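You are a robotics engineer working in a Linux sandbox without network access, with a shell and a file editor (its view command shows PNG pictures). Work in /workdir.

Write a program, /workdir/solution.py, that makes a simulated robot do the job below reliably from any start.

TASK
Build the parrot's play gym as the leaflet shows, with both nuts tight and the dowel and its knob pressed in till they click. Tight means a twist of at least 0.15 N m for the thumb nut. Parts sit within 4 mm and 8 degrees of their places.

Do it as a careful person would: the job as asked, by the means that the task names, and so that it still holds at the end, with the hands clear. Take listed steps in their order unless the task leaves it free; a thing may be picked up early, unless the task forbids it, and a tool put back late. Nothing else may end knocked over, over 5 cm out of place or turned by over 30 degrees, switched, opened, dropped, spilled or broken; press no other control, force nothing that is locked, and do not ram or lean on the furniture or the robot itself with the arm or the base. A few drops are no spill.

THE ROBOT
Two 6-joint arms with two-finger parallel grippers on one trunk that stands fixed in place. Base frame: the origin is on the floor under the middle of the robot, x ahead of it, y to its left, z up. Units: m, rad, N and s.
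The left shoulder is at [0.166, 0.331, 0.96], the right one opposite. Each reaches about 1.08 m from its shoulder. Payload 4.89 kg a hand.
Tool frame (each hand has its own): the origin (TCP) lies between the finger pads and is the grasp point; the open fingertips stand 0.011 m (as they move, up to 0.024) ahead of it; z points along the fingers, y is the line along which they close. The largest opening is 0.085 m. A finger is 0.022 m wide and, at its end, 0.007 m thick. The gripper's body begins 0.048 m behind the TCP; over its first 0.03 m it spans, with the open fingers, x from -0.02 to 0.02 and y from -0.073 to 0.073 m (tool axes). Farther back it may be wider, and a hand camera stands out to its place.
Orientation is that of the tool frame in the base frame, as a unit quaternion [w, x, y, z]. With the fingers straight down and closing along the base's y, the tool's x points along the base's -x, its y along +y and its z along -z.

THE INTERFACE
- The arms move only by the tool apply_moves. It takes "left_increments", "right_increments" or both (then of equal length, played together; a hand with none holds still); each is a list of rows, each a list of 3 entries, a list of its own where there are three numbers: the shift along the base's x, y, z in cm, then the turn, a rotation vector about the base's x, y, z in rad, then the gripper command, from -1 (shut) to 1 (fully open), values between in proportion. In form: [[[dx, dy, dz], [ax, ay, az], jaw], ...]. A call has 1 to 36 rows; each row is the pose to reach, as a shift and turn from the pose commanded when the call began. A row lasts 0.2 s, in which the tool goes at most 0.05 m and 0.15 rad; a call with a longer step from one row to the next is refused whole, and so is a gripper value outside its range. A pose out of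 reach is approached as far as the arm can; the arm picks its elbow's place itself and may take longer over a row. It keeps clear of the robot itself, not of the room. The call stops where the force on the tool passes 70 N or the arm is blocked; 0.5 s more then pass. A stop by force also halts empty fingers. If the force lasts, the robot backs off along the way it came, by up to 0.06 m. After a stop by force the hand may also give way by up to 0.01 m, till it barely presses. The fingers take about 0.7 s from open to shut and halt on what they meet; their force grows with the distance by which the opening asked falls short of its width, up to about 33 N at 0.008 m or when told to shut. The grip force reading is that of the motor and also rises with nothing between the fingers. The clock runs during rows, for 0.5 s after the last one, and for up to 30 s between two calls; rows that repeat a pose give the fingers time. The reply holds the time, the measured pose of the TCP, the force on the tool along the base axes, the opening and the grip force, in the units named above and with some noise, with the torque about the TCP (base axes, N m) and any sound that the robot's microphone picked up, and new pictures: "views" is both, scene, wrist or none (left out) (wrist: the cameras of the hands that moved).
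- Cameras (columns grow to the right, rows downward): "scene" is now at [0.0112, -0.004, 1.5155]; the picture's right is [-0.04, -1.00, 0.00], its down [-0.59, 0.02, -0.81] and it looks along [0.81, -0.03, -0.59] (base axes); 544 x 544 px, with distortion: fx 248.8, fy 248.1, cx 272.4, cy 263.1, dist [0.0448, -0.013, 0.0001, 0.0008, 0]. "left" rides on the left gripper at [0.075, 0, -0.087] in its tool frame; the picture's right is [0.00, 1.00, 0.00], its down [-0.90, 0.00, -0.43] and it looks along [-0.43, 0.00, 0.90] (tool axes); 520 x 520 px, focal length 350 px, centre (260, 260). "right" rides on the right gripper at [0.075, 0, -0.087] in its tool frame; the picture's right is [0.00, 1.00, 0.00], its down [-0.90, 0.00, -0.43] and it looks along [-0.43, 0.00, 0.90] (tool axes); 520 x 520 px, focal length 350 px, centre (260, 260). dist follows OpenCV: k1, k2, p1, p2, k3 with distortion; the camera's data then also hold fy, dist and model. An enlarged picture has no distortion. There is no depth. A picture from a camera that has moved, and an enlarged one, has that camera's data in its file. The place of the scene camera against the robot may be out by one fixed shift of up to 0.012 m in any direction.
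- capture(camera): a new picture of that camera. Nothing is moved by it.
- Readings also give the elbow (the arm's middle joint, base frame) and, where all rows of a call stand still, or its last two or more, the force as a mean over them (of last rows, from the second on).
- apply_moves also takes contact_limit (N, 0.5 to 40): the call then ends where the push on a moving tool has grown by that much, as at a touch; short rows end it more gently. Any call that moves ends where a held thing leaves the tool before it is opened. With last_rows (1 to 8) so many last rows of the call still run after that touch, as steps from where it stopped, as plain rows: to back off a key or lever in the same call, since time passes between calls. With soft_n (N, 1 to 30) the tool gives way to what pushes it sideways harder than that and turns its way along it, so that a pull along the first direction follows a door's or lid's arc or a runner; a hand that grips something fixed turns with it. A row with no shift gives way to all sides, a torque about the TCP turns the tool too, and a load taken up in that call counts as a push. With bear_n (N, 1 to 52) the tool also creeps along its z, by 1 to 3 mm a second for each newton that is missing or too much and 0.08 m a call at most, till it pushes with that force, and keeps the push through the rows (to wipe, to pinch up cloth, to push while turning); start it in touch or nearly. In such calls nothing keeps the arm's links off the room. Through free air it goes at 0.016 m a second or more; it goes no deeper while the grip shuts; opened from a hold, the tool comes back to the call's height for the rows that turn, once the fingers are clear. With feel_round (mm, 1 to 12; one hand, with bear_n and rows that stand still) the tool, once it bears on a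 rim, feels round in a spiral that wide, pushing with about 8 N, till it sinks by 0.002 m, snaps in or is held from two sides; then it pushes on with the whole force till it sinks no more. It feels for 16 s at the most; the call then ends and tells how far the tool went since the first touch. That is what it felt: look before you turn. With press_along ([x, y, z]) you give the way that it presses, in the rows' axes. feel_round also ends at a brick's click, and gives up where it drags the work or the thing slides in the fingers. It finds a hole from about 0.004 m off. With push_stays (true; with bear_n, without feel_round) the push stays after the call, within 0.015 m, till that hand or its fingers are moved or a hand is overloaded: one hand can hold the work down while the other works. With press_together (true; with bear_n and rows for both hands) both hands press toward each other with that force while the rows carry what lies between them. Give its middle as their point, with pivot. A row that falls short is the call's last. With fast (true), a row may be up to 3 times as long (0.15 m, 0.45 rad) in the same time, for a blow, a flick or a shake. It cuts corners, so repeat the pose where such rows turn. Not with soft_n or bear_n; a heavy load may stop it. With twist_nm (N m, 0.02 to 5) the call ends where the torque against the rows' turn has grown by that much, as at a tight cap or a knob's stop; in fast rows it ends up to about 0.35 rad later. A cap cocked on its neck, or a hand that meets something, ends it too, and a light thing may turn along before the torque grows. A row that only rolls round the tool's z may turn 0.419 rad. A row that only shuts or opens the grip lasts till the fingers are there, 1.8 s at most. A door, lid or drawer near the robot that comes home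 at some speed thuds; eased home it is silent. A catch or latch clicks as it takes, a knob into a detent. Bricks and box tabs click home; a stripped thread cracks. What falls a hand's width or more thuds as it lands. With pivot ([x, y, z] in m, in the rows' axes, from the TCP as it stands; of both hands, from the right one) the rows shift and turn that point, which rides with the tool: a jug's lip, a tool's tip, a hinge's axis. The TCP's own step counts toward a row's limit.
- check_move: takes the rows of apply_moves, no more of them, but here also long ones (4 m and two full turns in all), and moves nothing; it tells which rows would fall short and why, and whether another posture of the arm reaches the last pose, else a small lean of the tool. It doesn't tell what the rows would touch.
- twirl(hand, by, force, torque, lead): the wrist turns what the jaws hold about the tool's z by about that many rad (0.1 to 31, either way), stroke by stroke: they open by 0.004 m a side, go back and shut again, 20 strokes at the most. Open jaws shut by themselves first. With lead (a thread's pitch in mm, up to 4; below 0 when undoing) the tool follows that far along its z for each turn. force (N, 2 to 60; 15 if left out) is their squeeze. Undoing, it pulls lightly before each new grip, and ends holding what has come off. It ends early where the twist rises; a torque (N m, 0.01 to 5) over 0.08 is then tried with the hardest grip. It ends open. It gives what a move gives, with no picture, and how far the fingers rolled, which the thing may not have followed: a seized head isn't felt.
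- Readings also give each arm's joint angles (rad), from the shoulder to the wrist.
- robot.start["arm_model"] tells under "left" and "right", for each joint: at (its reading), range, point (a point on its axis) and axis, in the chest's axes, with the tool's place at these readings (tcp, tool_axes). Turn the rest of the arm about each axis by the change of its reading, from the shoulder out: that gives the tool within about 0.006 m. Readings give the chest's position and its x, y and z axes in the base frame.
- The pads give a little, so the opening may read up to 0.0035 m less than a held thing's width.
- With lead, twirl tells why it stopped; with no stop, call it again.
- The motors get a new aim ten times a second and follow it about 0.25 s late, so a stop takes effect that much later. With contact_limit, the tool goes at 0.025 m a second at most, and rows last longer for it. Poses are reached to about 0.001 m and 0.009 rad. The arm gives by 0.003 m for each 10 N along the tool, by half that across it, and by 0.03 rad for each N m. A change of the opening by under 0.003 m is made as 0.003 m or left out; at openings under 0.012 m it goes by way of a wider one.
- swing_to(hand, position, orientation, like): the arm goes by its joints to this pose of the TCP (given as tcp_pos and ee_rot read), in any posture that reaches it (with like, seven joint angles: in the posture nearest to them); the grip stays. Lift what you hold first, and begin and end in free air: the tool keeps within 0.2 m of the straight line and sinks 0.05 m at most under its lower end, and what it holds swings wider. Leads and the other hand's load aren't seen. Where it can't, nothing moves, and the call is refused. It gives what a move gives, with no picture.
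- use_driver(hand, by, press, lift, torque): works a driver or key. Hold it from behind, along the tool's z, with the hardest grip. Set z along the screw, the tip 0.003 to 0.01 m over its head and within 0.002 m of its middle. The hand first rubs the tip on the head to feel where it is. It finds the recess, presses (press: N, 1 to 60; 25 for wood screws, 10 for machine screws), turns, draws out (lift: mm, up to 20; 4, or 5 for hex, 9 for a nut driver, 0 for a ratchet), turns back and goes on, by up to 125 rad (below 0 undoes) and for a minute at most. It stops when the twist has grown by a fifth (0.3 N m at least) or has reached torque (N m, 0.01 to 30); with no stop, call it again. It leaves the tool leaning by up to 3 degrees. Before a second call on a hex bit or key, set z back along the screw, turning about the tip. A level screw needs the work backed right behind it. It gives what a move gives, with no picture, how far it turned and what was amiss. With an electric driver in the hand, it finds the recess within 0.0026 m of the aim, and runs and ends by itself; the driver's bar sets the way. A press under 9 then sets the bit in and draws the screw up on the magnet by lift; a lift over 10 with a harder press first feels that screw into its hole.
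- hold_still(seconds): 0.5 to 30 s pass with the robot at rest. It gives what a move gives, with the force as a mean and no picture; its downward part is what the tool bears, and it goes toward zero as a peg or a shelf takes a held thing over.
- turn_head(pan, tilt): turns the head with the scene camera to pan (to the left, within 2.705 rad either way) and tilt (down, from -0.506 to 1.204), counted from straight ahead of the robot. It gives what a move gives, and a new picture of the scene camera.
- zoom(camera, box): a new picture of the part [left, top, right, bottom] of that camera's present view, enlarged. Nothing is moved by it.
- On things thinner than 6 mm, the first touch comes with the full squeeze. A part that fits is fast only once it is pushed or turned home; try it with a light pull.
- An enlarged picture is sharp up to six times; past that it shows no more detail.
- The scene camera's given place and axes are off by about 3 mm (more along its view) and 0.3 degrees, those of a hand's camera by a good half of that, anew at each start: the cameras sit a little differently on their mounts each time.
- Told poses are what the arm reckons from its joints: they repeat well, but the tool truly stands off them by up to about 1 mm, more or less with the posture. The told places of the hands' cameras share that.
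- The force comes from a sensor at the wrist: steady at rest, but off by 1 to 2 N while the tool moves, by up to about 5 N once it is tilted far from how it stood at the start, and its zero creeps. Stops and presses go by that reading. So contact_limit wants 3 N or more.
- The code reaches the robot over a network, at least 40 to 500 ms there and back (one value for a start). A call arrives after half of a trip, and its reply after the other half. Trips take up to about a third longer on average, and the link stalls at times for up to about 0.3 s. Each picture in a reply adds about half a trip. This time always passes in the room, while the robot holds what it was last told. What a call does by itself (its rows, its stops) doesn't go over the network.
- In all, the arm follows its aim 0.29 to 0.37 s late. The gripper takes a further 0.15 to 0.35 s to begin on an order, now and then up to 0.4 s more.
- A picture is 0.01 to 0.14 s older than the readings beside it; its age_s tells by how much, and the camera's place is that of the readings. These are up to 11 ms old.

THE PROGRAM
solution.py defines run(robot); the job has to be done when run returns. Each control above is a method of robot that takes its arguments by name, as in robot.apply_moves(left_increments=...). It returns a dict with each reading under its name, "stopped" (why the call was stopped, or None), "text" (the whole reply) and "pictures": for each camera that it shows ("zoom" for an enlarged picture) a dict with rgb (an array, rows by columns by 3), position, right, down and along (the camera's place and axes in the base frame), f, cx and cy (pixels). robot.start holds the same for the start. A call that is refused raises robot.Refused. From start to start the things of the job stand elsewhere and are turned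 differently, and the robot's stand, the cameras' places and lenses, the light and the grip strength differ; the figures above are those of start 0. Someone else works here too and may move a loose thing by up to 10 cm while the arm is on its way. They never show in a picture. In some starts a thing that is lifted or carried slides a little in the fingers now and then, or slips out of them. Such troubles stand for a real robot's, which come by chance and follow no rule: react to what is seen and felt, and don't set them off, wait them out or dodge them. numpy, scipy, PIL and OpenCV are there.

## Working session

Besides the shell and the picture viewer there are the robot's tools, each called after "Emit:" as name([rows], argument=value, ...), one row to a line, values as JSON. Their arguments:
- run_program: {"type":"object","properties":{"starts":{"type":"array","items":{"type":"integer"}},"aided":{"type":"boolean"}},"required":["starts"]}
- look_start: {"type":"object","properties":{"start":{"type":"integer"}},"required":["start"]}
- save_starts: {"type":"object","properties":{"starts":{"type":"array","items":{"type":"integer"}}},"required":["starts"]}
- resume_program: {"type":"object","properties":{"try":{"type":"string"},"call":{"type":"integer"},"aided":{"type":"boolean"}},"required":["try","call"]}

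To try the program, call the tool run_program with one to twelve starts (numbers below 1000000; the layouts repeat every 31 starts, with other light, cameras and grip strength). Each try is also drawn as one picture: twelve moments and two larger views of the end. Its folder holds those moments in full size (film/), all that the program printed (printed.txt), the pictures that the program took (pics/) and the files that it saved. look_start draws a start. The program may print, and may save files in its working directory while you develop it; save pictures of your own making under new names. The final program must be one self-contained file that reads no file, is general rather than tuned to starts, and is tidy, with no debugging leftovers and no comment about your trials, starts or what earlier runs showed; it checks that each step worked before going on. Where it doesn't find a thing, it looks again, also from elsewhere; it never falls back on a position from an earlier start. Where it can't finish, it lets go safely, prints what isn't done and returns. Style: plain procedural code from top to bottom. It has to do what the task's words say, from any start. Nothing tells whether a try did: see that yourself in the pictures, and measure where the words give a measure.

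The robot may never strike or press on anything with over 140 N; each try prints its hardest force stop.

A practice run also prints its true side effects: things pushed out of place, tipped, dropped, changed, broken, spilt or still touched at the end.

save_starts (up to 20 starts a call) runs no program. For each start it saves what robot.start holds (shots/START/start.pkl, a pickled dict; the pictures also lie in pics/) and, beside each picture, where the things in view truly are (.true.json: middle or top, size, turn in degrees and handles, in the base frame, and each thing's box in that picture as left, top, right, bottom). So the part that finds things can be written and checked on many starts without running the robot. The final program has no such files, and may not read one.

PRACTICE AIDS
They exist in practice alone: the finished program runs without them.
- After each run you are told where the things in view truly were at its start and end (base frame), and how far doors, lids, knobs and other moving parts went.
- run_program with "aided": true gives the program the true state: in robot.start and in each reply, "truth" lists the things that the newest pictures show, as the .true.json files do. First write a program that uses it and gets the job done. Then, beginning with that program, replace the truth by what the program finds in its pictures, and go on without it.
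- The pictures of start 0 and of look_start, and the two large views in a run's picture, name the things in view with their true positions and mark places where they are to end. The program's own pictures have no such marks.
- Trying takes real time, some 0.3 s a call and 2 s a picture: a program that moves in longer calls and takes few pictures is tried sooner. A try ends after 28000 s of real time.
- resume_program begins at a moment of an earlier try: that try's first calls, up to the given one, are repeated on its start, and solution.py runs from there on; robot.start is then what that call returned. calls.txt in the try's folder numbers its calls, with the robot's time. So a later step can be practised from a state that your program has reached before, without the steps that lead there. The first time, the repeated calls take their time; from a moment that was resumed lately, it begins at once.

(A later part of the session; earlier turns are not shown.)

```bash
cd /workdir; ls; ls runs | tail -12; cat dev/cfg.json; cat dev/tr.sh; wc -l src/*.py
```

```text
dev
pics
runs
shots
solution.py
src
start0
039_start113
039_start114
039_start115
039_start116
039_start124
039_start125
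040_start112
040_start114
040_start126
040_start127
040_start128
040_start129
{"skip": ["right post", "left post", "perch", "left nut", "right nut", "right ladder side", "left ladder side", "red rung", "yellow rung", "green rung", "blue rung", "blue block", "orange wheel", "purple hexagon", "yellow wheel", "red block"], "drop": {"knob": 1.0, "cup": 0.7}, "seed": 5}#!/bin/bash
# tr.sh run start [from-pattern] : trace in short
cut -c1-190 runs/$1_start$2/trace.txt | grep -v -e "take True" -e "== checkpoint" -e "sank and bears" | awk -v p="${3:-.}" '$0~p{f=1} f'
    45 src/00_head.py
   174 src/10_geometry.py
    99 src/20_parts.py
    82 src/25_kit.py
   223 src/30_vision.py
   299 src/40_motion.py
   255 src/50_finding.py
   206 src/60_survey.py
   336 src/70_planning.py
   329 src/75_looking.py
   214 src/80_handling.py
   220 src/85_fitting.py
   153 src/90_job.py
  2635 total
```

```bash
cd /workdir; cat src/75_looking.py
```

```text
# ---------------------------------------------------------------- looking again

def sight(view, name):
    """Measure a thing anew about where it is believed to stand; False if it isn't there."""
    thing = THINGS[name]
    T, score = fit_near(name, thing["T"], view)
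    if score < FOUND or farthest(thing["shape"], T, thing["T"]) > 0.004 and score < SURE:
        return False
    if thing["on"] == "rack":
        settle("rack", shifted(THINGS["rack"]["T"], (T - thing["T"])[:3, 3]))
    thing["T"] = T
    return True


def vantage(hand, points, suits):
    """Tool poses from which the hand's camera has the points in sight, along a line that suits; best first."""
    others, found, target = solids(), [], (points.min(0) + points.max(0)) / 2
    distance = 0.2 + 0.7 * np.linalg.norm(points - target, axis=1).max()
    for yaw, pitch, farther in itertools.product(range(-180, 180, 30), (-45, -25, 0, 20, 45), (0, 0.1)):
        T = viewpoint(hand, target, distance + farther, yaw, pitch)
        view = lens(hand, T)
        cost = pose_costs(hand, T, 0.0) + abs(pitch + 25) / 25 + 10 * farther
        if cost < np.inf and suits(unit(target - view["T"][:3, 3])):
            found.append((cost + 12 * (1 - in_sight(view, points[::1 + len(points) // 40], others).mean()), T))
    return (T for _, T in sorted(found, key=lambda pair: pair[0])
            if hand_room(hand, T, FULL_OPENING, others, 0.025) >= 0.025)


def look_at(points, suits=np.any):
    """A hand's picture of some points, or None if neither hand can get one."""
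    for hand in sorted(HANDS, key=lambda hand: (hand == "left") != (points[:, 1].mean() > 0)):
        for T in itertools.islice(vantage(hand, points, suits), 3) if held_by(hand) is None else ():
            park(other(hand))
            if route(hand, T):
                travel(hand, T)
                return look(hand, points, 0.06)
    return None


def telling(name, T, ray):
    """Whether a look along the ray tells how the part is tipped: a flat one has to show its face."""
    return THINGS[name]["kind"] != "side" or abs(ray @ T[:3, 1]) > 0.45


def look_round():
    """The head's pictures of the table with both arms out of the way, marked where they differ from the kept ones."""
    for hand in HANDS:
        park(hand)
    tiles = list(table_tiles())
    for view, before in zip(tiles, JOB["tiles"]):
        change = np.log((blurred(view, 1)[0] + 6) / (blurred(before, 1)[0] + 6))
        changed = (np.abs(change - np.median(change, (0, 1))).max(2) > 0.09).astype(np.uint8)
        changed = cv2.morphologyEx(changed, cv2.MORPH_OPEN, np.ones((2, 2)))
        view["changed"] = cv2.morphologyEx(changed, cv2.MORPH_CLOSE, np.ones((13, 13))) > 0
    return tiles


def hidden_places(name):
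    """Places on the table to search from above: first the last known one, then what the head can't see."""
    low, high = JOB["table outline"].min(0) + 0.05, JOB["table outline"].max(0) - 0.05
    spots = box(np.arange(low[0], min(high[0], 1.16), 0.02), np.arange(low[1], high[1], 0.02), [0])
    spots[:, 2] = level_under(spots) + 0.012
    others = solids([name])
    spots = spots[[all(near_depth(shape, T, spot[None], MM) > 0 for shape, T, _ in others) for spot in spots]]
    worth = np.where(in_sight(lens("scene"), spots, others), 0.03, 1.0)
    if THINGS[name]["last"] is not None:
        worth *= 1 + 20 * np.exp(-np.linalg.norm(spots[:, :2] - THINGS[name]["last"][:2, 3], axis=1) / 0.08)
    near = np.linalg.norm(spots[:, None, :2] - spots[:, :2], axis=2) < 0.11
    for _ in range(14):
        best = (near @ worth).argmax()
        yield spots[near[best]]
        worth[near[best]] *= 0.01


def usual_places(name):
    """Where a lost part may be without lying loose: where it was, at its seat or in the rack."""
    thing = THINGS[name]
    if thing["last"] is None:
        return []
    period = KINDS[thing["kind"]]["rests"][0][1] if "dowel" in thing["mates"] else 0
    return ([thing["last"]] + [seat_pose(name, thing["stop"]) @ spin(Z, yaw) for yaw in np.arange(0, period or 1, 15)]
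            + ([rack_pose(name)] if name in RACK_PLACES else []))


def confirm(name, guesses, first):
    """Check poses found in one view against a second view; the two together tell how high and how tipped it lies."""
    shape, others = THINGS[name]["shape"], solids([name])
    middle = apply(guesses[0], shape["middle"])
    ray = unit(middle - first["T"][:3, 3])
    second = look_at(apply(guesses[0], shape["skin"]), lambda way: way @ ray < 0.85 and telling(name, guesses[0], way))
    if second is None:
        return None, 0.0

    def level_fit(guess):
        T, score = fit_near(name, guess, second)
        U, first_score = fit_near(name, T, first)
        allowed = 0.004 if first["camera"] == "scene" else 0.002
        return T, np.sqrt(score * first_score) + 0.07 - 40 * max(0.0, farthest(shape, T, U) - allowed)

    def free_fit(guess):
        T = refine(shape, guess, [first, second], MOVES, others, reaches=(5, 3, 2, 1.2, 0.7))[0]
        scores = [likeness(name, T, view, MOVES, [0.3 * MM] * 3 + [0.002] * 3)[1] for view in (first, second)]
        return T, np.sqrt(np.prod(scores)) * (apply(T, shape["cloud"])[:, 2].min() > JOB["table"] - 0.003)

    def free_fits(T, found_in, view):
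        about, length = apply(T, shape["middle"]), T[:3, (shape["high"] - shape["low"]).argmax()]
        deeper = unit(about - found_in["T"][:3, 3])
        across = unit(np.cross(deeper, length))
        tipped = [turned(turned(T, length * roll, about), across * tip, about)
                  for tip in np.arange(-0.7, 0.7, 0.005 / shape["size"]) for roll in (0, -0.35, 0.35)]
        shifts, spans = np.c_[[deeper, length, across], np.zeros((3, 3))], (0.06, 0.2 * shape["size"], 0.003)
        return [free_fit(U) for U in search(shape, tipped, view, shifts, spans, 2 * MM, others, 4) + [T]]

    def borne_out(fits):
        return [(T, score) for T, score in fits if score > FOUND and own_outline(name, T, second) > 0]

    if shape["size"] < 0.02:                         # which way round a small part lies is hard to tell from afar
        guesses = guesses + [turned(T, np.pi * Z, apply(T, shape["middle"])) for T in guesses if 45 < lean(T) < 135]
    fits = borne_out([level_fit(T) for T in guesses] + [fit for T in guesses for fit in free_fits(T, first, second)])
    if THINGS[name]["kind"] == "knob":               # it can come to rest anywhere on its dome
        fits += borne_out(free_fit(pose(middle) @ spin(Z, yaw) @ spin(Y, tip) @ pose(-shape["middle"]))
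                          for tip in (110, 135, 160) for yaw in range(0, 360, 30))
    if shape["size"] > SMALL and likeliest(fits)[1] < SURE + 0.1:
        fits += borne_out(free_fits(fit_leaning(second, name, middle)[0], second, first))
    return likeliest(fits)


def candidates(name, tiles):
    """Lists of (pose, likeness, view) for a part: from the head's pictures, then from above with the hands' cameras."""
    def lying(view):
        return [(*fit, view) for fit in find_in(view, name) + [likeness(name, T, view) for T in usual_places(name)]]

    yield [find for view in tiles for find in lying(view)]
    if THINGS[name]["shape"]["size"] > SMALL:
        yield [(*fit, view) for view in tiles for fit in find_leaning(view, name)]
    yield from map(lying, filter(None, map(look_at, hidden_places(name))))


def locate(name, tiles):
    """Search for a part until two views agree on its pose; False if it isn't found."""
    thing = THINGS[name]
    thing.update(last=thing["last"] if thing["T"] is None else thing["T"], T=None, on=None, done=False, doubt=False,
                 sought=True)
    middle = thing["shape"]["middle"]
    for finds in candidates(name, tiles):
        finds = [find for find in finds if find[1] > 0.5 * FOUND and from_shoulders(apply(find[0], middle)) < 1.1]
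        finds.sort(key=lambda find: -find[1] - 2 * own_outline(name, find[0], find[2]))
        fits = []
        while finds and len(fits) < 3 and likeliest(fits)[1] < SURE:
            best, _, view = finds[0]
            close = [np.linalg.norm(apply(T, middle) - apply(best, middle)) < 0.04 for T, _, _ in finds]
            guesses = [T for (T, _, found_in), near in zip(finds, close) if near and found_in is view]
            fits.append(confirm(name, guesses[:3], view))
            finds = [find for find, near in zip(finds, close) if not near]
        T, score = likeliest(fits)
        if score > (SURE if thing["shape"]["size"] > SMALL else FOUND + 0.1):
            racked = name in RACK_PLACES and lean(T) < 15 and np.linalg.norm((T - rack_pose(name))[:3, 3]) < 0.012
            thing.update(T=T, sought=False, on="rack" if racked else "base" if over_seat(name, T) else None)
            return True
    return False


def locate_board(name):
    """Find the base or the rack again, with all that stands on it, within a shove of where it was."""
    board = THINGS[name]
    riders = [part for part in ORDER if THINGS[part]["on"] == name and not THINGS[part]["hand"]]
    shape = loaded(name, {part: inverse(board["T"]) @ THINGS[part]["T"] for part in riders})
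    view, others = look("scene", apply(board["T"], shape["cloud"]), 0.12), solids([name, *riders])
    shoves = box(np.arange(-0.1, 0.11, 0.05), np.arange(-0.1, 0.11, 0.05), [0])
    guesses = [shifted(board["T"] @ spin(Z, yaw), shove) for yaw in range(-35, 36, 7) for shove in shoves]
    starts = search(shape, guesses, view, FLAT_MOVES, (0.026, 0.026, shape["size"] / 16), 3 * MM, others, 8)
    T, share = likeliest([refine(shape, start, [view], FLAT_MOVES, others, reaches=(5, 3, 2, 1.2, 0.7))[:2]
                          for start in starts])
    if share < 0.5 and (riders or name == "base"):
        raise Mishap(f"the {name} is not to be seen")
    if share >= 0.5 and farthest(shape, T, board["T"]) > 0.005:
        settle(name, T)
    board["doubt"] = False


def has_moved(name, tiles):
    """Whether the head's pictures have changed where the thing stood, and no longer show it there."""
    thing = THINGS[name]
    view, pixels = max(((view, outline(thing["shape"], thing["T"], view, solids([name]))["pixels"]) for view in tiles),
                       key=lambda pair: len(pair[1]))
    if len(pixels) < 15 or view["changed"][tuple(pixels.astype(int).T[::-1])].mean() < 0.3:
        return False
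    T, score = fit_near(name, thing["T"], view)
    return score < (SURE if name in BOARDS else FOUND) or farthest(thing["shape"], T, thing["T"]) > 0.008


def knocked_out(name, tiles):
    """Whether a part that was built in is plainly seen lying elsewhere."""
    if THINGS[name]["kind"] not in ("rung", "cup") or not has_moved(name, tiles):
        return False
    T, score = likeliest([fit for view in tiles for fit in find_in(view, name)])
    return score > SURE and np.linalg.norm((T - THINGS[name]["T"])[:2, 3]) > 0.04


def take_stock(keep=False):
    """Look round, and find anew whatever is missing, in doubt or no longer where it was; may keep the pictures."""
    tiles = look_round()
    for name in BOARDS:
        if THINGS[name]["doubt"] or has_moved(name, tiles):
            locate_board(name)
    for name in ORDER:
        thing = THINGS[name]
        if thing["done"]:
            thing["doubt"] = knocked_out(name, tiles)
        elif thing["T"] is not None and not (thing["hand"] or thing["on"] or thing["doubt"]):
            thing["doubt"] = has_moved(name, tiles)
    for name in ORDER:
        if THINGS[name]["doubt"] or THINGS[name]["T"] is None and not THINGS[name]["sought"]:
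            locate(name, tiles)
    if keep:
        JOB["tiles"] = tiles


# ---------------------------------------------------------------- measuring at the seat

def fit_in_hand(view, name):
    """See how the part sits between the pads: as it was taken, slid, or swung round as well."""
    thing, others = THINGS[name], solids()
    shape, start = thing["shape"], view["tool"] @ thing["in_hand"]
    closing, tcp = view["tool"][:3, 1], view["tool"][:3, 3]
    up = unit(Z - closing * closing[2])
    moves = np.kron(np.eye(2), [np.cross(closing, up), up, closing])[[0, 1, 5, 2, 3, 4]]
    between_pads = apply(view["tool"], pad_points([0]) * MM + Z * reach_of_tips(thing["width"]))

    def best_fit(guesses, trust, doubt, expected=start):
        fits = [(start, 0.0)]
        for T, share, count in (refine(shape, guess, [view], moves, others, trust) for guess in guesses):
            shift = apply(T @ inverse(expected), tcp) - tcp
            aside, rise = np.linalg.norm(shift - up * (shift @ up)), max(0.0, shift @ up)
            if depth_outside(shape, apply(inverse(T), between_pads)).min() < 2 * MM:
                fits.append((T, share * count / (count + 5) - doubt - 20 * aside - 30 * rise))
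        return likeliest(fits)

    near = [start] + search(shape, [start], view, moves[[0, 3]], (0.003, 0.0015), 0.5 * MM, others)
    slid = [shifted(start, -up * drop) for drop in (-0.004, -0.002, *np.arange(0.002, 0.032, 0.0025))]
    fits = [best_fit(near, (1.2 * MM, 0.2 * MM, 0.003, 0.7 * MM, 0.003, 0.003), 0.0),
            best_fit(slid, (0.7 * MM, 2 * MM, 0.002, 0.7 * MM, 0.003, 0.003), 0.06)]
    for quarters in (0, 2, 1, 3) if shape["size"] < SMALL else (0, 2):
        if likeliest(fits)[1] < SURE:
            expected = turned(start, closing * quarters * np.pi / 2, apply(start, shape["middle"]))
            swung = [turned(shifted(expected, -up * drop), closing * angle, tcp)
                     for drop in np.arange(0, 0.03, 0.007) for angle in np.radians(np.arange(-45, 46, 3))]
            fits.append(best_fit(search(shape, swung, view, moves[:2], (0.006, 0.004), MM, others, 8),
                                 (4 * MM, 4 * MM, 0.05, 0.7 * MM, 0.02, 0.02), 0.2 if quarters else 0.15, expected))
    T = likeliest(fits)[0]
    thing.update(T=T, in_hand=inverse(view["tool"]) @ T)


def follow(shape, start, guesses, view, moves, others, trusts, reaches, price):
    """The best fit from any of the guesses: with the start well trusted, or less so if that fits much better."""
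    fits = [(refine(shape, start, [view], moves, others, trust, reaches, guess), doubt)
            for guess in [start] + guesses for trust, doubt in zip(trusts, (0.0, 0.1))]
    return max(fits, key=lambda pair: pair[0][1] - pair[1] - price * farthest(shape, pair[0][0], start))[0]


def fit_base(view, held=()):
    """Measure the base anew, as far as the view shows enough of it; False if it isn't where it was."""
    base, others = THINGS["base"], solids(["base"]) + list(held)
    shape, start, trust = base["shape"], base["T"], np.array([0.4 * MM, 0.4 * MM, 0.002])
    guesses = search(shape, [start], view, FLAT_MOVES, (0.009, 0.009, 0.004), 1.5 * MM, others)
    trusts, reaches = (trust, 6 * trust), (4, 2.5, 1.5, 0.8, 0.5)
    T, share, count = follow(shape, start, guesses, view, FLAT_MOVES, others, trusts, reaches, 10)
    base["doubt"] = count >= 60 and share <= 0.5 and refine(shape, T, [view], FLAT_MOVES, others, trust, [4])[1] < 0.75
    if count >= 60 and share > 0.5:
        settle("base", T)
    return not base["doubt"]


def fit_mate(view, name, held=()):
    """Measure how a built-in part stands and leans; the view's own error in height is fitted along and left out."""
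    thing, others = THINGS[name], solids([name]) + list(held)
    shape, start = thing["shape"], thing["T"]
    lever = start[:3, 3] - apply(start, shape["middle"])
    moves = np.r_[[np.r_[np.cross(lever, axis), axis] / np.linalg.norm(lever) for axis in (X, Y)], MOVES[:3]]
    guesses = search(shape, [start], view, moves[:2], (0.004, 0.004), 0.5 * MM, others)
    trusts = np.array([(0.5, 0.5, 0.5, 0.5, 0.3), (1.5, 1.5, 0.5, 0.5, 0.3)]) * MM
    T, share, count = follow(shape, start, guesses, view, moves, others, trusts, (2, 1.5, 1, 0.7, 0.5), 20)
    if count >= 20 and share > 0.4:
        thing["T"] = shifted(T, Z * (start - T)[2, 3])


def see_top(name):
    """Measure the dowel from two sides, or its knob from above; returns how far the top stands off its place."""
    thing = THINGS[name]
    points, top = apply(thing["T"], thing["shape"]["skin"]), thing["shape"]["high"] * Z
    if name == "dowel":
        views = [look_at(points, lambda ray: abs(ray @ way) < 0.3 and ray[2] > -0.8) for way in (Y, X)]
        for view in filter(None, views * 2):
            fit_base(view)
            fit_mate(view, name)
    else:
        view = look_at(points, lambda ray: ray[2] < -0.9)
        if view and fit_base(view):
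            sight(view, name)
    return (apply(thing["T"], top) - apply(THINGS["base"]["T"] @ thing["seat"], top)) * [1, 1, 0]


def over_seat(name, T):
    """Whether the part, at this pose, is at its seat or on the way into it."""
    offset = (T - seat_pose(name))[:3, 3]
    return lean(T) < 10 and np.linalg.norm(offset[:2]) < 0.012 and offset[2] < THINGS[name]["entry"] + 0.004


def inspect(view, name):
    """Measure how a part sits at its seat; True if it is home, False if it is askew or isn't there."""
    thing = THINGS[name]
    fit_base(view)
    for mate in thing["mates"]:
        fit_mate(view, mate)
    seat, trust = seat_pose(name), (0.7 * MM, 0.7 * MM, 2 * MM, 0.02, 0.02, 0.03)
    guesses = [shifted(seat, Z * height) for height in np.arange(0, thing["entry"] + 0.006, 0.003)]
    if thing["kind"] == "side":                      # it can jam with one end of its tab on the slot's rim
        guesses += [turned(seat, angle * seat[:3, 1], apply(seat, 0.04 * np.sign(angle) * X))
                    for angle in (-0.15, -0.1, -0.05, 0.05, 0.1, 0.15)]
    fits = [likeness(name, T, view, MOVES, trust) for T in guesses + [T for T in [thing["T"]] if T is not None]]
    T, score = max(fits, key=lambda fit: fit[1] + 0.05 * (fit is fits[0]))
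    if score < FOUND:
        thing.update(last=seat, T=None, on=None)
        return False
    home = abs(T[2, 3] - seat[2, 3]) < 2.8 * MM and np.linalg.norm(turn_between(T, seat)) < np.radians(6)
    thing.update(T=seat if home else T, on="base")
    return home
```

```bash
cd /workdir; bash dev/tr.sh 040 112 | tail -80 | cut -c1-170
```

```text
[154 359s]  locate green knob True (645 71 752 y15 l90) None true?
[154 359s]  stock
[154 359s] plan green knob right c4.0 t20 a-165 over s0.746 -> t70 a19 undr s0.610  grip [-16.  -4.  23.] (0s)
[157 372s]  sight green knob True d(-0.0 -0.4 0.0 | 0.0 0.0 0.5) true?
[163 391s]  in hand 0.69 0.64 d(0.6 -0.2 0.0 | 0.0 -0.0 0.0) true?
[163 391s]  base True d(0.7 -0.5 0.0 | 0.0 0.0 0.0) ERR(1.1 -0.5 0.1 t0)
[163 391s]  mate dowel d(0.0 -0.1 0.0 | -0.1 -0.1 0.0) lean 0.79
[165 394s]  in hand 0.74 0.65 d(0.0 0.0 0.0 | 0.0 -0.0 0.0) true?
[165 394s]  mate dowel d(-0.0 0.2 0.0 | -0.1 0.1 -0.0) lean 0.80
[166 399s]  threaded True calls 1 F[-3.9 -0.5  1.9] T[-0.06  0.08 -0.12] o23.7 short 3.1 of 14.0
[167 402s]  lower short 2.1 dF [-0.7  0.2  1.1] stopped
[175 424s]   text: heard: snap
[175 424s]  bear 25 {} d(0.3 -0.6 -1.8 | -0.2 -0.7 -0.0) F[ 0.5  0.2 24.4] T[ 0.02 -0.02  0.04] o0.0 
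[176 426s]  bear 6 {} d(-0.2 0.4 0.3 | 0.2 0.6 0.0) F[0.1 0.4 6.2] T[-0.06  0.02  0.03] o0.0 
[180 433s]  base True d(-0.7 0.5 0.0 | 0.0 0.0 -0.1) ERR(0.5 -0.2 0.1 t0)
[180 433s]  sight green knob True d(0.5 -0.3 0.0 | 0.0 0.0 0.0) true?
[180 433s]  top off green knob [-0.8  0.7 -0. ]
[184 439s]  stock
[184 439s] plan back cup right c2.0 t20 a0 undr s0.748 -> t20 a19 undr s0.713  grip [-5. -1. 48.] (0s)
[186 445s]  sight back cup True d(0.2 0.6 0.0 | 0.0 0.0 0.0) ERR(43.1 -122.9 -0.4 t0)
[191 458s] DROP back cup row 6 of 33 (975 -303 827 y-11 l0)
[192 460s] MISHAP in play the back cup has slipped out of the fingers
[198 483s]  confirm scene ['(1018 -275 763 y70 l85)', '(1017 -278 758 y2 l180)', '(1023 -271 758 y-10 l0)'] -> (1017 -275 763 y69 l85) 0.99 all ['0.99', '0.57', '0.53', '
[198 483s]  locate back cup True (1017 -275 763 y69 l85) None ERR(61.2 -26.9 5.0 t0)
[198 483s]  stock
[198 483s] plan back cup right c8.6 t29 a39 undr s0.751 -> t25 a30 undr s0.447 STAGE(634.3 -84.0 761.4 y30.0 l85.0) grip [-15.   0.  -7.] (3s)
[200 493s]  sight back cup False d(0.0 0.0 0.0 | 0.0 0.0 0.0) ERR(61.2 -26.9 5.0 t0)
[200 493s] MISHAP in take the back cup is not where it was
[206 516s]  confirm scene ['(1017 -275 763 y70 l85)', '(1017 -275 763 y70 l85)', '(1016 -278 758 y-3 l180)'] -> (1017 -275 763 y69 l85) 0.98 all ['0.98', '0.98', '0.58', 
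[206 516s]  locate back cup True (1017 -275 763 y69 l85) None ERR(61.3 -26.9 5.0 t0)
[206 516s]  stock
[206 516s] plan back cup right c8.6 t29 a39 undr s0.751 -> t25 a30 undr s0.447 STAGE(634.3 -84.0 761.4 y30.0 l85.0) grip [-15.   0.  -7.] (2s)
[208 525s]  sight back cup False d(0.0 0.0 0.0 | 0.0 0.0 0.0) ERR(61.3 -26.9 5.0 t0)
[208 525s] MISHAP in take the back cup is not where it was
[214 550s]  confirm scene ['(1017 -275 763 y70 l85)', '(1017 -275 763 y70 l85)', '(1017 -278 758 y2 l180)'] -> (1017 -275 763 y69 l85) 0.97 all ['0.97', '0.97', '0.55', '
[214 550s]  locate back cup True (1017 -275 763 y69 l85) None ERR(61.1 -26.8 5.0 t0)
[214 550s]  stock
[214 550s] plan back cup right c8.6 t29 a39 undr s0.751 -> t25 a30 undr s0.447 STAGE(634.3 -84.0 761.4 y30.0 l85.0) grip [-15.   0.  -7.] (2s)
[216 560s]  sight back cup False d(0.0 0.0 0.0 | 0.0 0.0 0.0) ERR(61.1 -26.8 5.0 t0)
[216 560s] MISHAP in take the back cup is not where it was
[222 585s]  confirm scene ['(1017 -275 763 y70 l85)', '(1017 -275 763 y70 l85)', '(1016 -278 758 y3 l180)'] -> (1017 -275 763 y70 l85) 0.95 all ['0.95', '0.95', '0.59', '
[222 585s]  locate back cup True (1017 -275 763 y70 l85) None ERR(61.3 -26.6 5.0 t0)
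[222 585s]  stock
[222 585s] plan back cup right c8.6 t29 a40 undr s0.752 -> t25 a30 undr s0.447 STAGE(634.3 -84.0 761.4 y30.0 l85.0) grip [-15.   0.  -7.] (3s)
[224 595s]  sight back cup False d(0.0 0.0 0.0 | 0.0 0.0 0.0) ERR(61.3 -26.6 5.0 t0)
[224 595s] MISHAP in take the back cup is not where it was
[230 620s]  confirm scene ['(1018 -275 763 y70 l85)', '(1018 -275 763 y70 l85)', '(1016 -278 758 y-0 l180)'] -> (1017 -275 763 y70 l85) 0.98 all ['0.98', '0.98', '0.53', 
[230 620s]  locate back cup True (1017 -275 763 y70 l85) None ERR(61.4 -26.9 5.0 t0)
[230 620s]  stock
[230 620s] plan back cup right c8.5 t29 a39 undr s0.752 -> t25 a30 undr s0.447 STAGE(634.3 -84.0 761.4 y30.0 l85.0) grip [-15.   0.  -7.] (2s)
[232 628s]  sight back cup False d(0.0 0.0 0.0 | 0.0 0.0 0.0) ERR(61.4 -26.9 5.0 t0)
[232 628s] MISHAP in take the back cup is not where it was
[238 653s]  confirm scene ['(1017 -275 763 y70 l85)', '(1017 -275 763 y70 l85)', '(1017 -278 758 y1 l180)'] -> (1017 -275 763 y70 l85) 0.96 all ['0.96', '0.96', '0.60', '
[238 653s]  locate back cup True (1017 -275 763 y70 l85) None ERR(61.3 -26.6 5.0 t0)
[238 653s]  stock
[238 653s] plan back cup right c8.6 t29 a40 undr s0.752 -> t25 a30 undr s0.447 STAGE(634.3 -84.0 761.4 y30.0 l85.0) grip [-15.   0.  -7.] (2s)
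[240 663s]  sight back cup False d(0.0 0.0 0.0 | 0.0 0.0 0.0) ERR(61.3 -26.6 5.0 t0)
[240 663s] MISHAP in take the back cup is not where it was
[246 685s]  confirm scene ['(1018 -275 763 y70 l85)', '(1018 -275 763 y70 l85)', '(1016 -278 758 y0 l180)'] -> (1017 -275 763 y70 l85) 0.96 all ['0.96', '0.96', '0.61', '
[246 685s]  locate back cup True (1017 -275 763 y70 l85) None ERR(61.3 -27.0 5.0 t0)
[246 685s]  stock
[246 685s] plan back cup right c8.5 t29 a40 undr s0.752 -> t25 a30 undr s0.447 STAGE(634.3 -84.0 761.4 y30.0 l85.0) grip [-15.   0.  -7.] (3s)
[248 695s]  sight back cup False d(0.0 0.0 0.0 | 0.0 0.0 0.0) ERR(61.3 -27.0 5.0 t0)
[248 695s] MISHAP in take the back cup is not where it was
[248 695s] GAVE UP back cup
[252 701s]  stock
[252 701s] plan front cup right c1.7 t10 a0 undr s0.770 -> t10 a19 undr s0.697  grip [ 5.  1. 46.] (0s)
[254 707s]  sight front cup True d(-0.4 -0.0 0.0 | 0.0 0.0 0.0) ERR(0.5 -0.1 -0.4 t0)
[259 721s] DROP front cup row 9 of 24 (899 -173 811 y4 l0)
[260 723s] MISHAP in play the front cup has slipped out of the fingers
[266 746s]  confirm scene ['(894 -142 763 y106 l85)', '(889 -140 758 y-1 l0)', '(897 -146 758 y2 l180)'] -> (895 -142 763 y107 l85) 1.04 all ['1.04', '0.78', '0.81', '0.8
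[266 746s]  locate front cup True (895 -142 763 y107 l85) None ERR(0.6 -0.8 -0.0 t85)
[266 746s]  stock
[266 746s] plan front cup right c4.3 t29 a-46 over s0.726 -> t60 a19 undr s0.566  grip [-17.  -5.  37.] (5s)
[268 761s]  sight front cup True d(0.2 -0.7 0.0 | -0.0 0.0 0.1) ERR(0.8 -1.5 -0.0 t85)
[274 777s]  in hand 0.65 0.70 d(0.1 0.0 0.6 | 0.0 -0.0 0.0) ERR(0.4 -0.7 0.2 t1)
[276 780s]  in hand 0.89 0.75 d(0.1 0.1 0.0 | 0.0 0.0 0.0) ERR(0.5 -0.1 0.1 t1)
[277 785s]  lower short 0.8 dF [0.4 0.8 1.5] stopped
[280 789s]  inspect front cup True 0.96 (rival 0.39) d(0.0 -0.1 0.5 | -0.1 0.0 -0.0) ERR(0.2 -0.4 -0.4 t0)
[284 795s]  stock
```

```bash
cd /workdir; cat src/90_job.py src/80_handling.py
```

```text
# ---------------------------------------------------------------- the job

def fetch(name):
    """Pick the part up with a grip that takes it to its seat, or else bring it nearer to that; True if it is held."""
    thing = THINGS[name]
    if thing["T"] is None:
        raise Mishap(f"the {name} is nowhere to be seen")
    plan = (plan_move(name, solids([name])) or plan_shift(name, source_site(name, solids([name])))
            or plan_askew(name) or plan_clearing(name))
    if plan:
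        carry_out(plan)
    elif not slide_base(lambda T: -room(thing["shape"], thing["T"], [(shapes()["base"], T, 0.0)], 0.03)):
        if not drag(name):
            for part in [name, *loose_near(name, 0.05)]:
                THINGS[part]["doubt"] = not THINGS[part]["on"]
            raise Mishap(f"there is no grip for the {name}")
        take_stock()
    return thing["hand"] is not None


def seated(name):
    """Whether the part is in its seat, and wants no more than to be made fast."""
    thing = THINGS[name]
    return (thing["on"] == "base" and short_of_seat(name) < thing["stop"] + 0.0028
            and (thing["stop"] > 0 or np.linalg.norm(turn_between(thing["T"], seat_pose(name))) < np.radians(6)))


def check_seat(name):
    """Make sure that the part is at home: by its click if it has one, else by looking."""
    thing = THINGS[name]
    if thing["kind"] in ("dowel", "knob") and thing["fast"]:
        thing["T"] = seat_pose(name)
        return
    seat = seat_pose(name)
    at_hand = [hand for hand in HANDS if gap_between(tool(hand), PARKED[hand]) > 0.5
               and telling(name, seat, unit((seat - lens(hand)["T"])[:3, 3]))]
    if not (at_hand and inspect(look(at_hand[0]), name)):
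        view = look_at(apply(seat, thing["shape"]["skin"]), functools.partial(telling, name, seat))
        if not (view and inspect(view, name)):
            thing["fast"] = False
            raise Mishap(f"the {name} is not at home in its seat")
    if thing["stop"] > 0 and not thing["fast"]:
        raise Mishap(f"the {name} is not fast")


def advance(name, mishaps):
    """Bring the part one stage nearer to being built in; True once it is seen to be."""
    thing = THINGS[name]
    empty_hands(but=name)
    if thing["hand"]:
        seat = seat_site(name)
        plan = choose_grip(seat, seat)
        if not (plan and mishaps % 2) and put_aside(name):
            thing["doubt"] = True
        elif not plan:
            set_down_as_held(name)
        if not thing["hand"]:
            take_stock()
            return False
        regard_as(name, plan)
    elif not seated(name) and not fetch(name):
        return False
    if thing["hand"]:
        insert(name)
    if thing["hand"] or not thing["fast"]:
        make_fast(name)
    check_seat(name)
    if thing["kind"] in ("dowel", "knob"):
        attempt(true_up, name)
    return True


def fetch_early(name):
    """Bring a loose part nearer now if the parts that go in before it would bar the way to it."""
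    thing = THINGS[name]
    for _ in range(6):
        try:
            empty_hands()
            if thing["on"] or thing["T"] is None:
                return
            later = plan_move(name, foreseen(name, meanwhile=False))
            if later and later["cost"] < AWKWARD:
                return
            plan = plan_move(name, solids([name]), straight=False)
            if not later:
                plan = plan or plan_askew(name) or plan_clearing(name)
            if not plan or later and plan["cost"] + 2 > later["cost"]:
                return
            if carry_out(plan) and plan["source"]["name"] == name:
                return
        except Mishap as mishap:
            print(mishap)
            attempt(take_stock)


def build_in(name):
    """Keep at a part until it is built in; False if mishaps keep that from it."""
    thing, mishaps = THINGS[name], 0
    for _ in range(20):
        thing["done"] = attempt(advance, name, mishaps)
        if thing["done"]:
            return True
        if thing["done"] is None:
            mishaps += 3 if thing["sought"] else 1
            if mishaps > 7:
                break
            thing["sought"] = False
            attempt(take_stock)
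    return False


def draw_base_near():
    if remoteness(THINGS["base"]["T"]) > LONG_REACH:
        slide_base(remoteness)


def build():
    survey()
    attempt(draw_base_near)
    for name in ORDER:
        attempt(fetch_early, name)
    for _ in range(len(ORDER) + 8):
        attempt(take_stock, True)
        attempt(draw_base_near)
        undone = [name for name in ORDER if not THINGS[name]["done"]]
        if not undone or not build_in(undone[0]):
            return


def clear_away():
    """Lay down what is still held and take the hands out of the way."""
    for hand in HANDS:
        for lay in (put_aside, set_down_as_held):
            if held_by(hand):
                attempt(lay, held_by(hand))
        attempt(park, hand)


def attempt(step, *arguments):
    """What the step returns; if it goes wrong in whatever way, that is told and None is returned."""
    try:
        return step(*arguments)
    except Exception as trouble:
        print(trouble)
        return None


def run(robot):
    set_up(robot)
    attempt(build)
    clear_away()
    undone = [name for name in ORDER if not THINGS[name]["done"]]
    print("Not built in: " + ", ".join(undone) if undone else "The play gym is built.")
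# ---------------------------------------------------------------- taking and placing

def feel_along(hand, poses, limit):
    """Run through poses until the tool meets something; True if it did."""
    return play(hand, poses, contact_limit=limit) is not None


def take(name, plan):
    """Pick the part up; False if it lies otherwise than was planned for."""
    hand, thing, source = plan["hand"], THINGS[name], plan["source"]
    opening = plan["width"] + source["gap"]
    JOB["jaw"][hand] = min(opening, JOB["jaw"][hand])
    travel(hand, plan["hover"])
    if not sight(look(hand), name):
        thing["doubt"] = THINGS[thing["on"] or name]["doubt"] = True
        raise Mishap(f"the {name} is not where it was")
    change = thing["T"] @ inverse(source["T"])
    at, hover = change @ plan["take"], change @ plan["hover"]
    if gap_between(at, plan["take"]) > 0.04:
        source = dict(source, T=thing["T"], gripped=change @ source["gripped"], others=solids([name]))
        if not in_reach(hand, at) or access(hand, source, at, plan["width"])[0] is None:
            return False
    JOB["jaw"][hand] = opening
    glide(hand, line(tool(hand), hover) + [hover] * 2)
    if not feel_along(hand, line(hover, at, 0.005) + [at], 7):
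        set_jaw(hand, 0.0)
    width = float(reading(hand, "opening"))
    if JOB["jaw"][hand] == 0 and -0.004 < width - plan["width"] < 0.002:
        thing.update(hand=hand, width=width,
                     in_hand=inverse(tool(hand)) @ at @ inverse(plan["leave"]) @ plan["target"]["T"])
        if not feel_along(hand, line(at, shifted(at, Z * source["lift"]), 0.004), 18):
            thing["on"] = None
            return True
    thing.update(hand=None, doubt=True)
    set_jaw(hand, opening)
    go_straight(hand, hover)
    raise Mishap(f"the fingers did not get the {name} up")


def size_up(hand, name, built_in):
    """Measure the held part, and what it is to go onto, in one picture."""
    thing, view = THINGS[name], look(hand)
    fit_in_hand(view, name)
    held = [(thing["shape"], thing["T"], MM)]
    if built_in and not fit_base(view, held):
        raise Mishap("the base is not where it was")
    for mate in thing["mates"] if built_in else ():
        fit_mate(view, mate, held)


def line_up(hand, name, goal, height, built_in):
    """Carry the part to a height over its goal, with a look on the way in case it has slid down."""
    thing = THINGS[name]
    travel(hand, drawn_in(hand, goal(height + SLIDE) @ inverse(thing["in_hand"])))
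    size_up(hand, name, built_in)
    for allowed in (0.002, 0.002, 0.0025, 0.003):
        T = goal(height) @ inverse(thing["in_hand"])
        JOB["aim"][hand] = tool(hand)
        if posture(hand, T)["stretch"] > MAX_STRETCH + 0.003 or np.linalg.norm(turn_between(tool(hand), T)) > 0.4:
            raise Mishap(f"the {name} has shifted too far in the fingers")
        over = shifted(T, Z * max(0.0, tool(hand)[2, 3] - T[2, 3]) / 2)
        if feel_along(hand, line(tool(hand), over, 0.005) + line(over, T, 0.005) + [T], 6):
            go_straight(hand, shifted(tool(hand), Z * 0.015))
        size_up(hand, name, built_in)
        if farthest(thing["shape"], goal(height), thing["T"]) < allowed:
            return
    raise Mishap(f"the {name} cannot be lined up")


def lower(hand, name, goal, top, entry, limit):
    """Lower the part towards its goal until it meets something; returns how far it stays short."""
    thing, heights, height = THINGS[name], [top, top], top
    while height > -4 * MM:
        height -= 1.3 * MM if height < 6 * MM or -5 * MM < height - entry < 3 * MM else 3.5 * MM
        heights.append(height)
    feel_along(hand, [goal(height) @ inverse(thing["in_hand"]) for height in heights], limit)
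    return thing["T"][2, 3] - goal(0.0)[2, 3]


def let_go(hand, name):
    """Open the fingers and draw the hand away from the part."""
    thing = THINGS[name]
    thing.update(hand=None, last=thing["T"])
    opening = thing["width"] + FINGER_GAP
    set_jaw(hand, opening)
    away = way_out(hand, tool(hand), opening, [(thing["shape"], thing["T"], 0.0)], solids([name]))[0]
    go_straight(hand, shifted(tool(hand), -0.05 * tool(hand)[:3, 2]) if away is None else away, 0.012)


def lay_down(name, T):
    """Put the held part down at a resting pose."""
    thing, hand = THINGS[name], THINGS[name]["hand"]

    def goal(height):
        return shifted(T, Z * height)

    line_up(hand, name, goal, HOVER, False)
    lower(hand, name, goal, HOVER, 0.0, 3.5)
    let_go(hand, name)
    thing["T"] = T


def regard_as(name, plan):
    """Of the held part's like turns, go by the one that the plan has chosen."""
    THINGS[name]["in_hand"] = inverse(plan["leave"]) @ plan["target"]["T"]
    check_hold(plan["hand"])


def put_aside(name):
    """Lay the held part down wherever its grip allows; False if that is nowhere."""
    plan = plan_shift(name)
    if plan:
        regard_as(name, plan)
        lay_down(name, plan["target"]["T"])
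    return plan is not None


def set_down_as_held(name):
    """Lower the held part onto a free spot, if it can be just as it hangs, and let it topple if it will."""
    thing, hand = THINGS[name], THINGS[name]["hand"]
    spots = sorted(free_spots(name, solids(), 20), key=lambda spot: not on_table(spot, 1.5 * thing["shape"]["size"]))
    for stance, spot in itertools.product([tool(hand), pointing(0 * X, 0, 25), pointing(0 * X)], spots):
        cloud = apply(stance @ thing["in_hand"], thing["shape"]["cloud"])
        down = shifted(stance, spot - [*cloud[:, :2].mean(0), cloud[:, 2].min()])
        over = shifted(down, 0.03 * Z)
        if (in_reach(hand, over) and hand_room(hand, down, thing["width"], [], LEAST_ROOM) >= LEAST_ROOM
                and route(hand, over, (0.016, 0.008))):
            travel(hand, over)
            feel_along(hand, line(over, shifted(down, -0.005 * Z), 0.003), 4)
            let_go(hand, name)
            thing["doubt"] = True
            return
    raise Mishap(f"there is no place to lay the {name} down")


def empty_hands(but=None):
    """Lay down whatever is held, but for one part."""
    for name in map(held_by, HANDS):
        if name not in (None, but) and not put_aside(name):
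            set_down_as_held(name)
            take_stock()


def carry_out(plan):
    """Pick up the part that the plan is for, and lay it down unless it is bound for its seat; False if not taken."""
    name = plan["source"]["name"]
    if not take(name, plan):
        return False
    if not plan["final"]:
        lay_down(name, plan["target"]["T"])
    return True


def remoteness(T):
    """How far the farther post stands from the shoulder on its side, with the base at the pose T."""
    return max(EASY_REACH, *from_shoulders(apply(T, np.c_[POST_HOLES, (0, 0)] * MM)))


def best_shift(cost, others):
    """A clear shift of the base that lowers the cost of its pose without crowding other things much; or None."""
    shape, start = THINGS["base"]["shape"], THINGS["base"]["T"]
    berth = max(MM, room(shape, start, others, 0.007) - MM)

    def burden(shift):
        T = shifted(start, shift)
        return cost(T) + 0.2 * np.linalg.norm(shift) - sum(room(shape, T, [solid], 0.025) for solid in others)

    shifts = [(burden(shift), *shift) for shift in box(np.arange(-0.1, 0.05, 0.01), np.arange(-0.08, 0.09, 0.01), [0])
              if cost(shifted(start, shift)) < cost(start) - 0.012]
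    worst = burden(0 * X) - 0.008
    for value, *shift in sorted(shifts):
        path = line(start, shifted(start, shift), 0.008)
        if value < worst and all(room(shape, T, others, berth) >= berth for T in path):
            return np.array(shift)
    return None


def on_strip(pitch):
    """The tool pose with a fingertip in each of the base's two slots."""
    tips = np.array([*np.mean(LADDER_SLOTS, 0), BASE_TOP - 5.5 + 11 * np.sin(np.radians(pitch))]) * MM
    return THINGS["base"]["T"] @ pointing(tips, 0, pitch) @ pose(-Z * reach_of_tips(STRIP))


def slide_base(cost):
    """Slide the base to a pose of less cost, held by the strip between its empty slots; False if that can't be done."""
    base, opening = THINGS["base"], STRIP + 0.0055
    riders = [name for name in ORDER if THINGS[name]["on"] == "base"]
    others = solids(["base", *riders])
    shift = None if any(THINGS[name]["kind"] == "side" for name in riders) else best_shift(cost, others)
    holds = [] if shift is None else [
        (pose_costs(hand, on_strip(pitch), 0.08), hand, pitch) for hand in HANDS for pitch in range(0, 40, 5)
        if all(in_reach(hand, T) and hand_room(hand, T, opening, others, 0.005) >= 0.005
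               for T in line(on_strip(pitch), shifted(on_strip(pitch), shift), 0.015))]
    if not holds or min(holds)[0] == np.inf:
        return False
    _, hand, pitch = min(holds)
    JOB["jaw"][hand] = opening
    travel(hand, shifted(on_strip(pitch), Z * 0.04))
    if not fit_base(look(hand)):
        raise Mishap("the base is not where it was")
    go_straight(hand, shifted(on_strip(pitch), Z * 0.012), 0.01)
    feel_along(hand, line(tool(hand), on_strip(pitch), 0.002) + [on_strip(pitch)], 5)
    set_jaw(hand, 0.0)
    at = tool(hand)
    if abs(reading(hand, "opening") - STRIP) < 0.004:
        feel_along(hand, line(at, shifted(at, shift), 0.004) + [shifted(at, shift)], 25)
        settle("base", shifted(base["T"], (tool(hand) - at)[:3, 3] * [1, 1, 0]))
    set_jaw(hand, opening)
    go_straight(hand, shifted(tool(hand), Z * 0.04), 0.01)
    if not fit_base(look(hand)):
        raise Mishap("the base has not come along")
    return True
```

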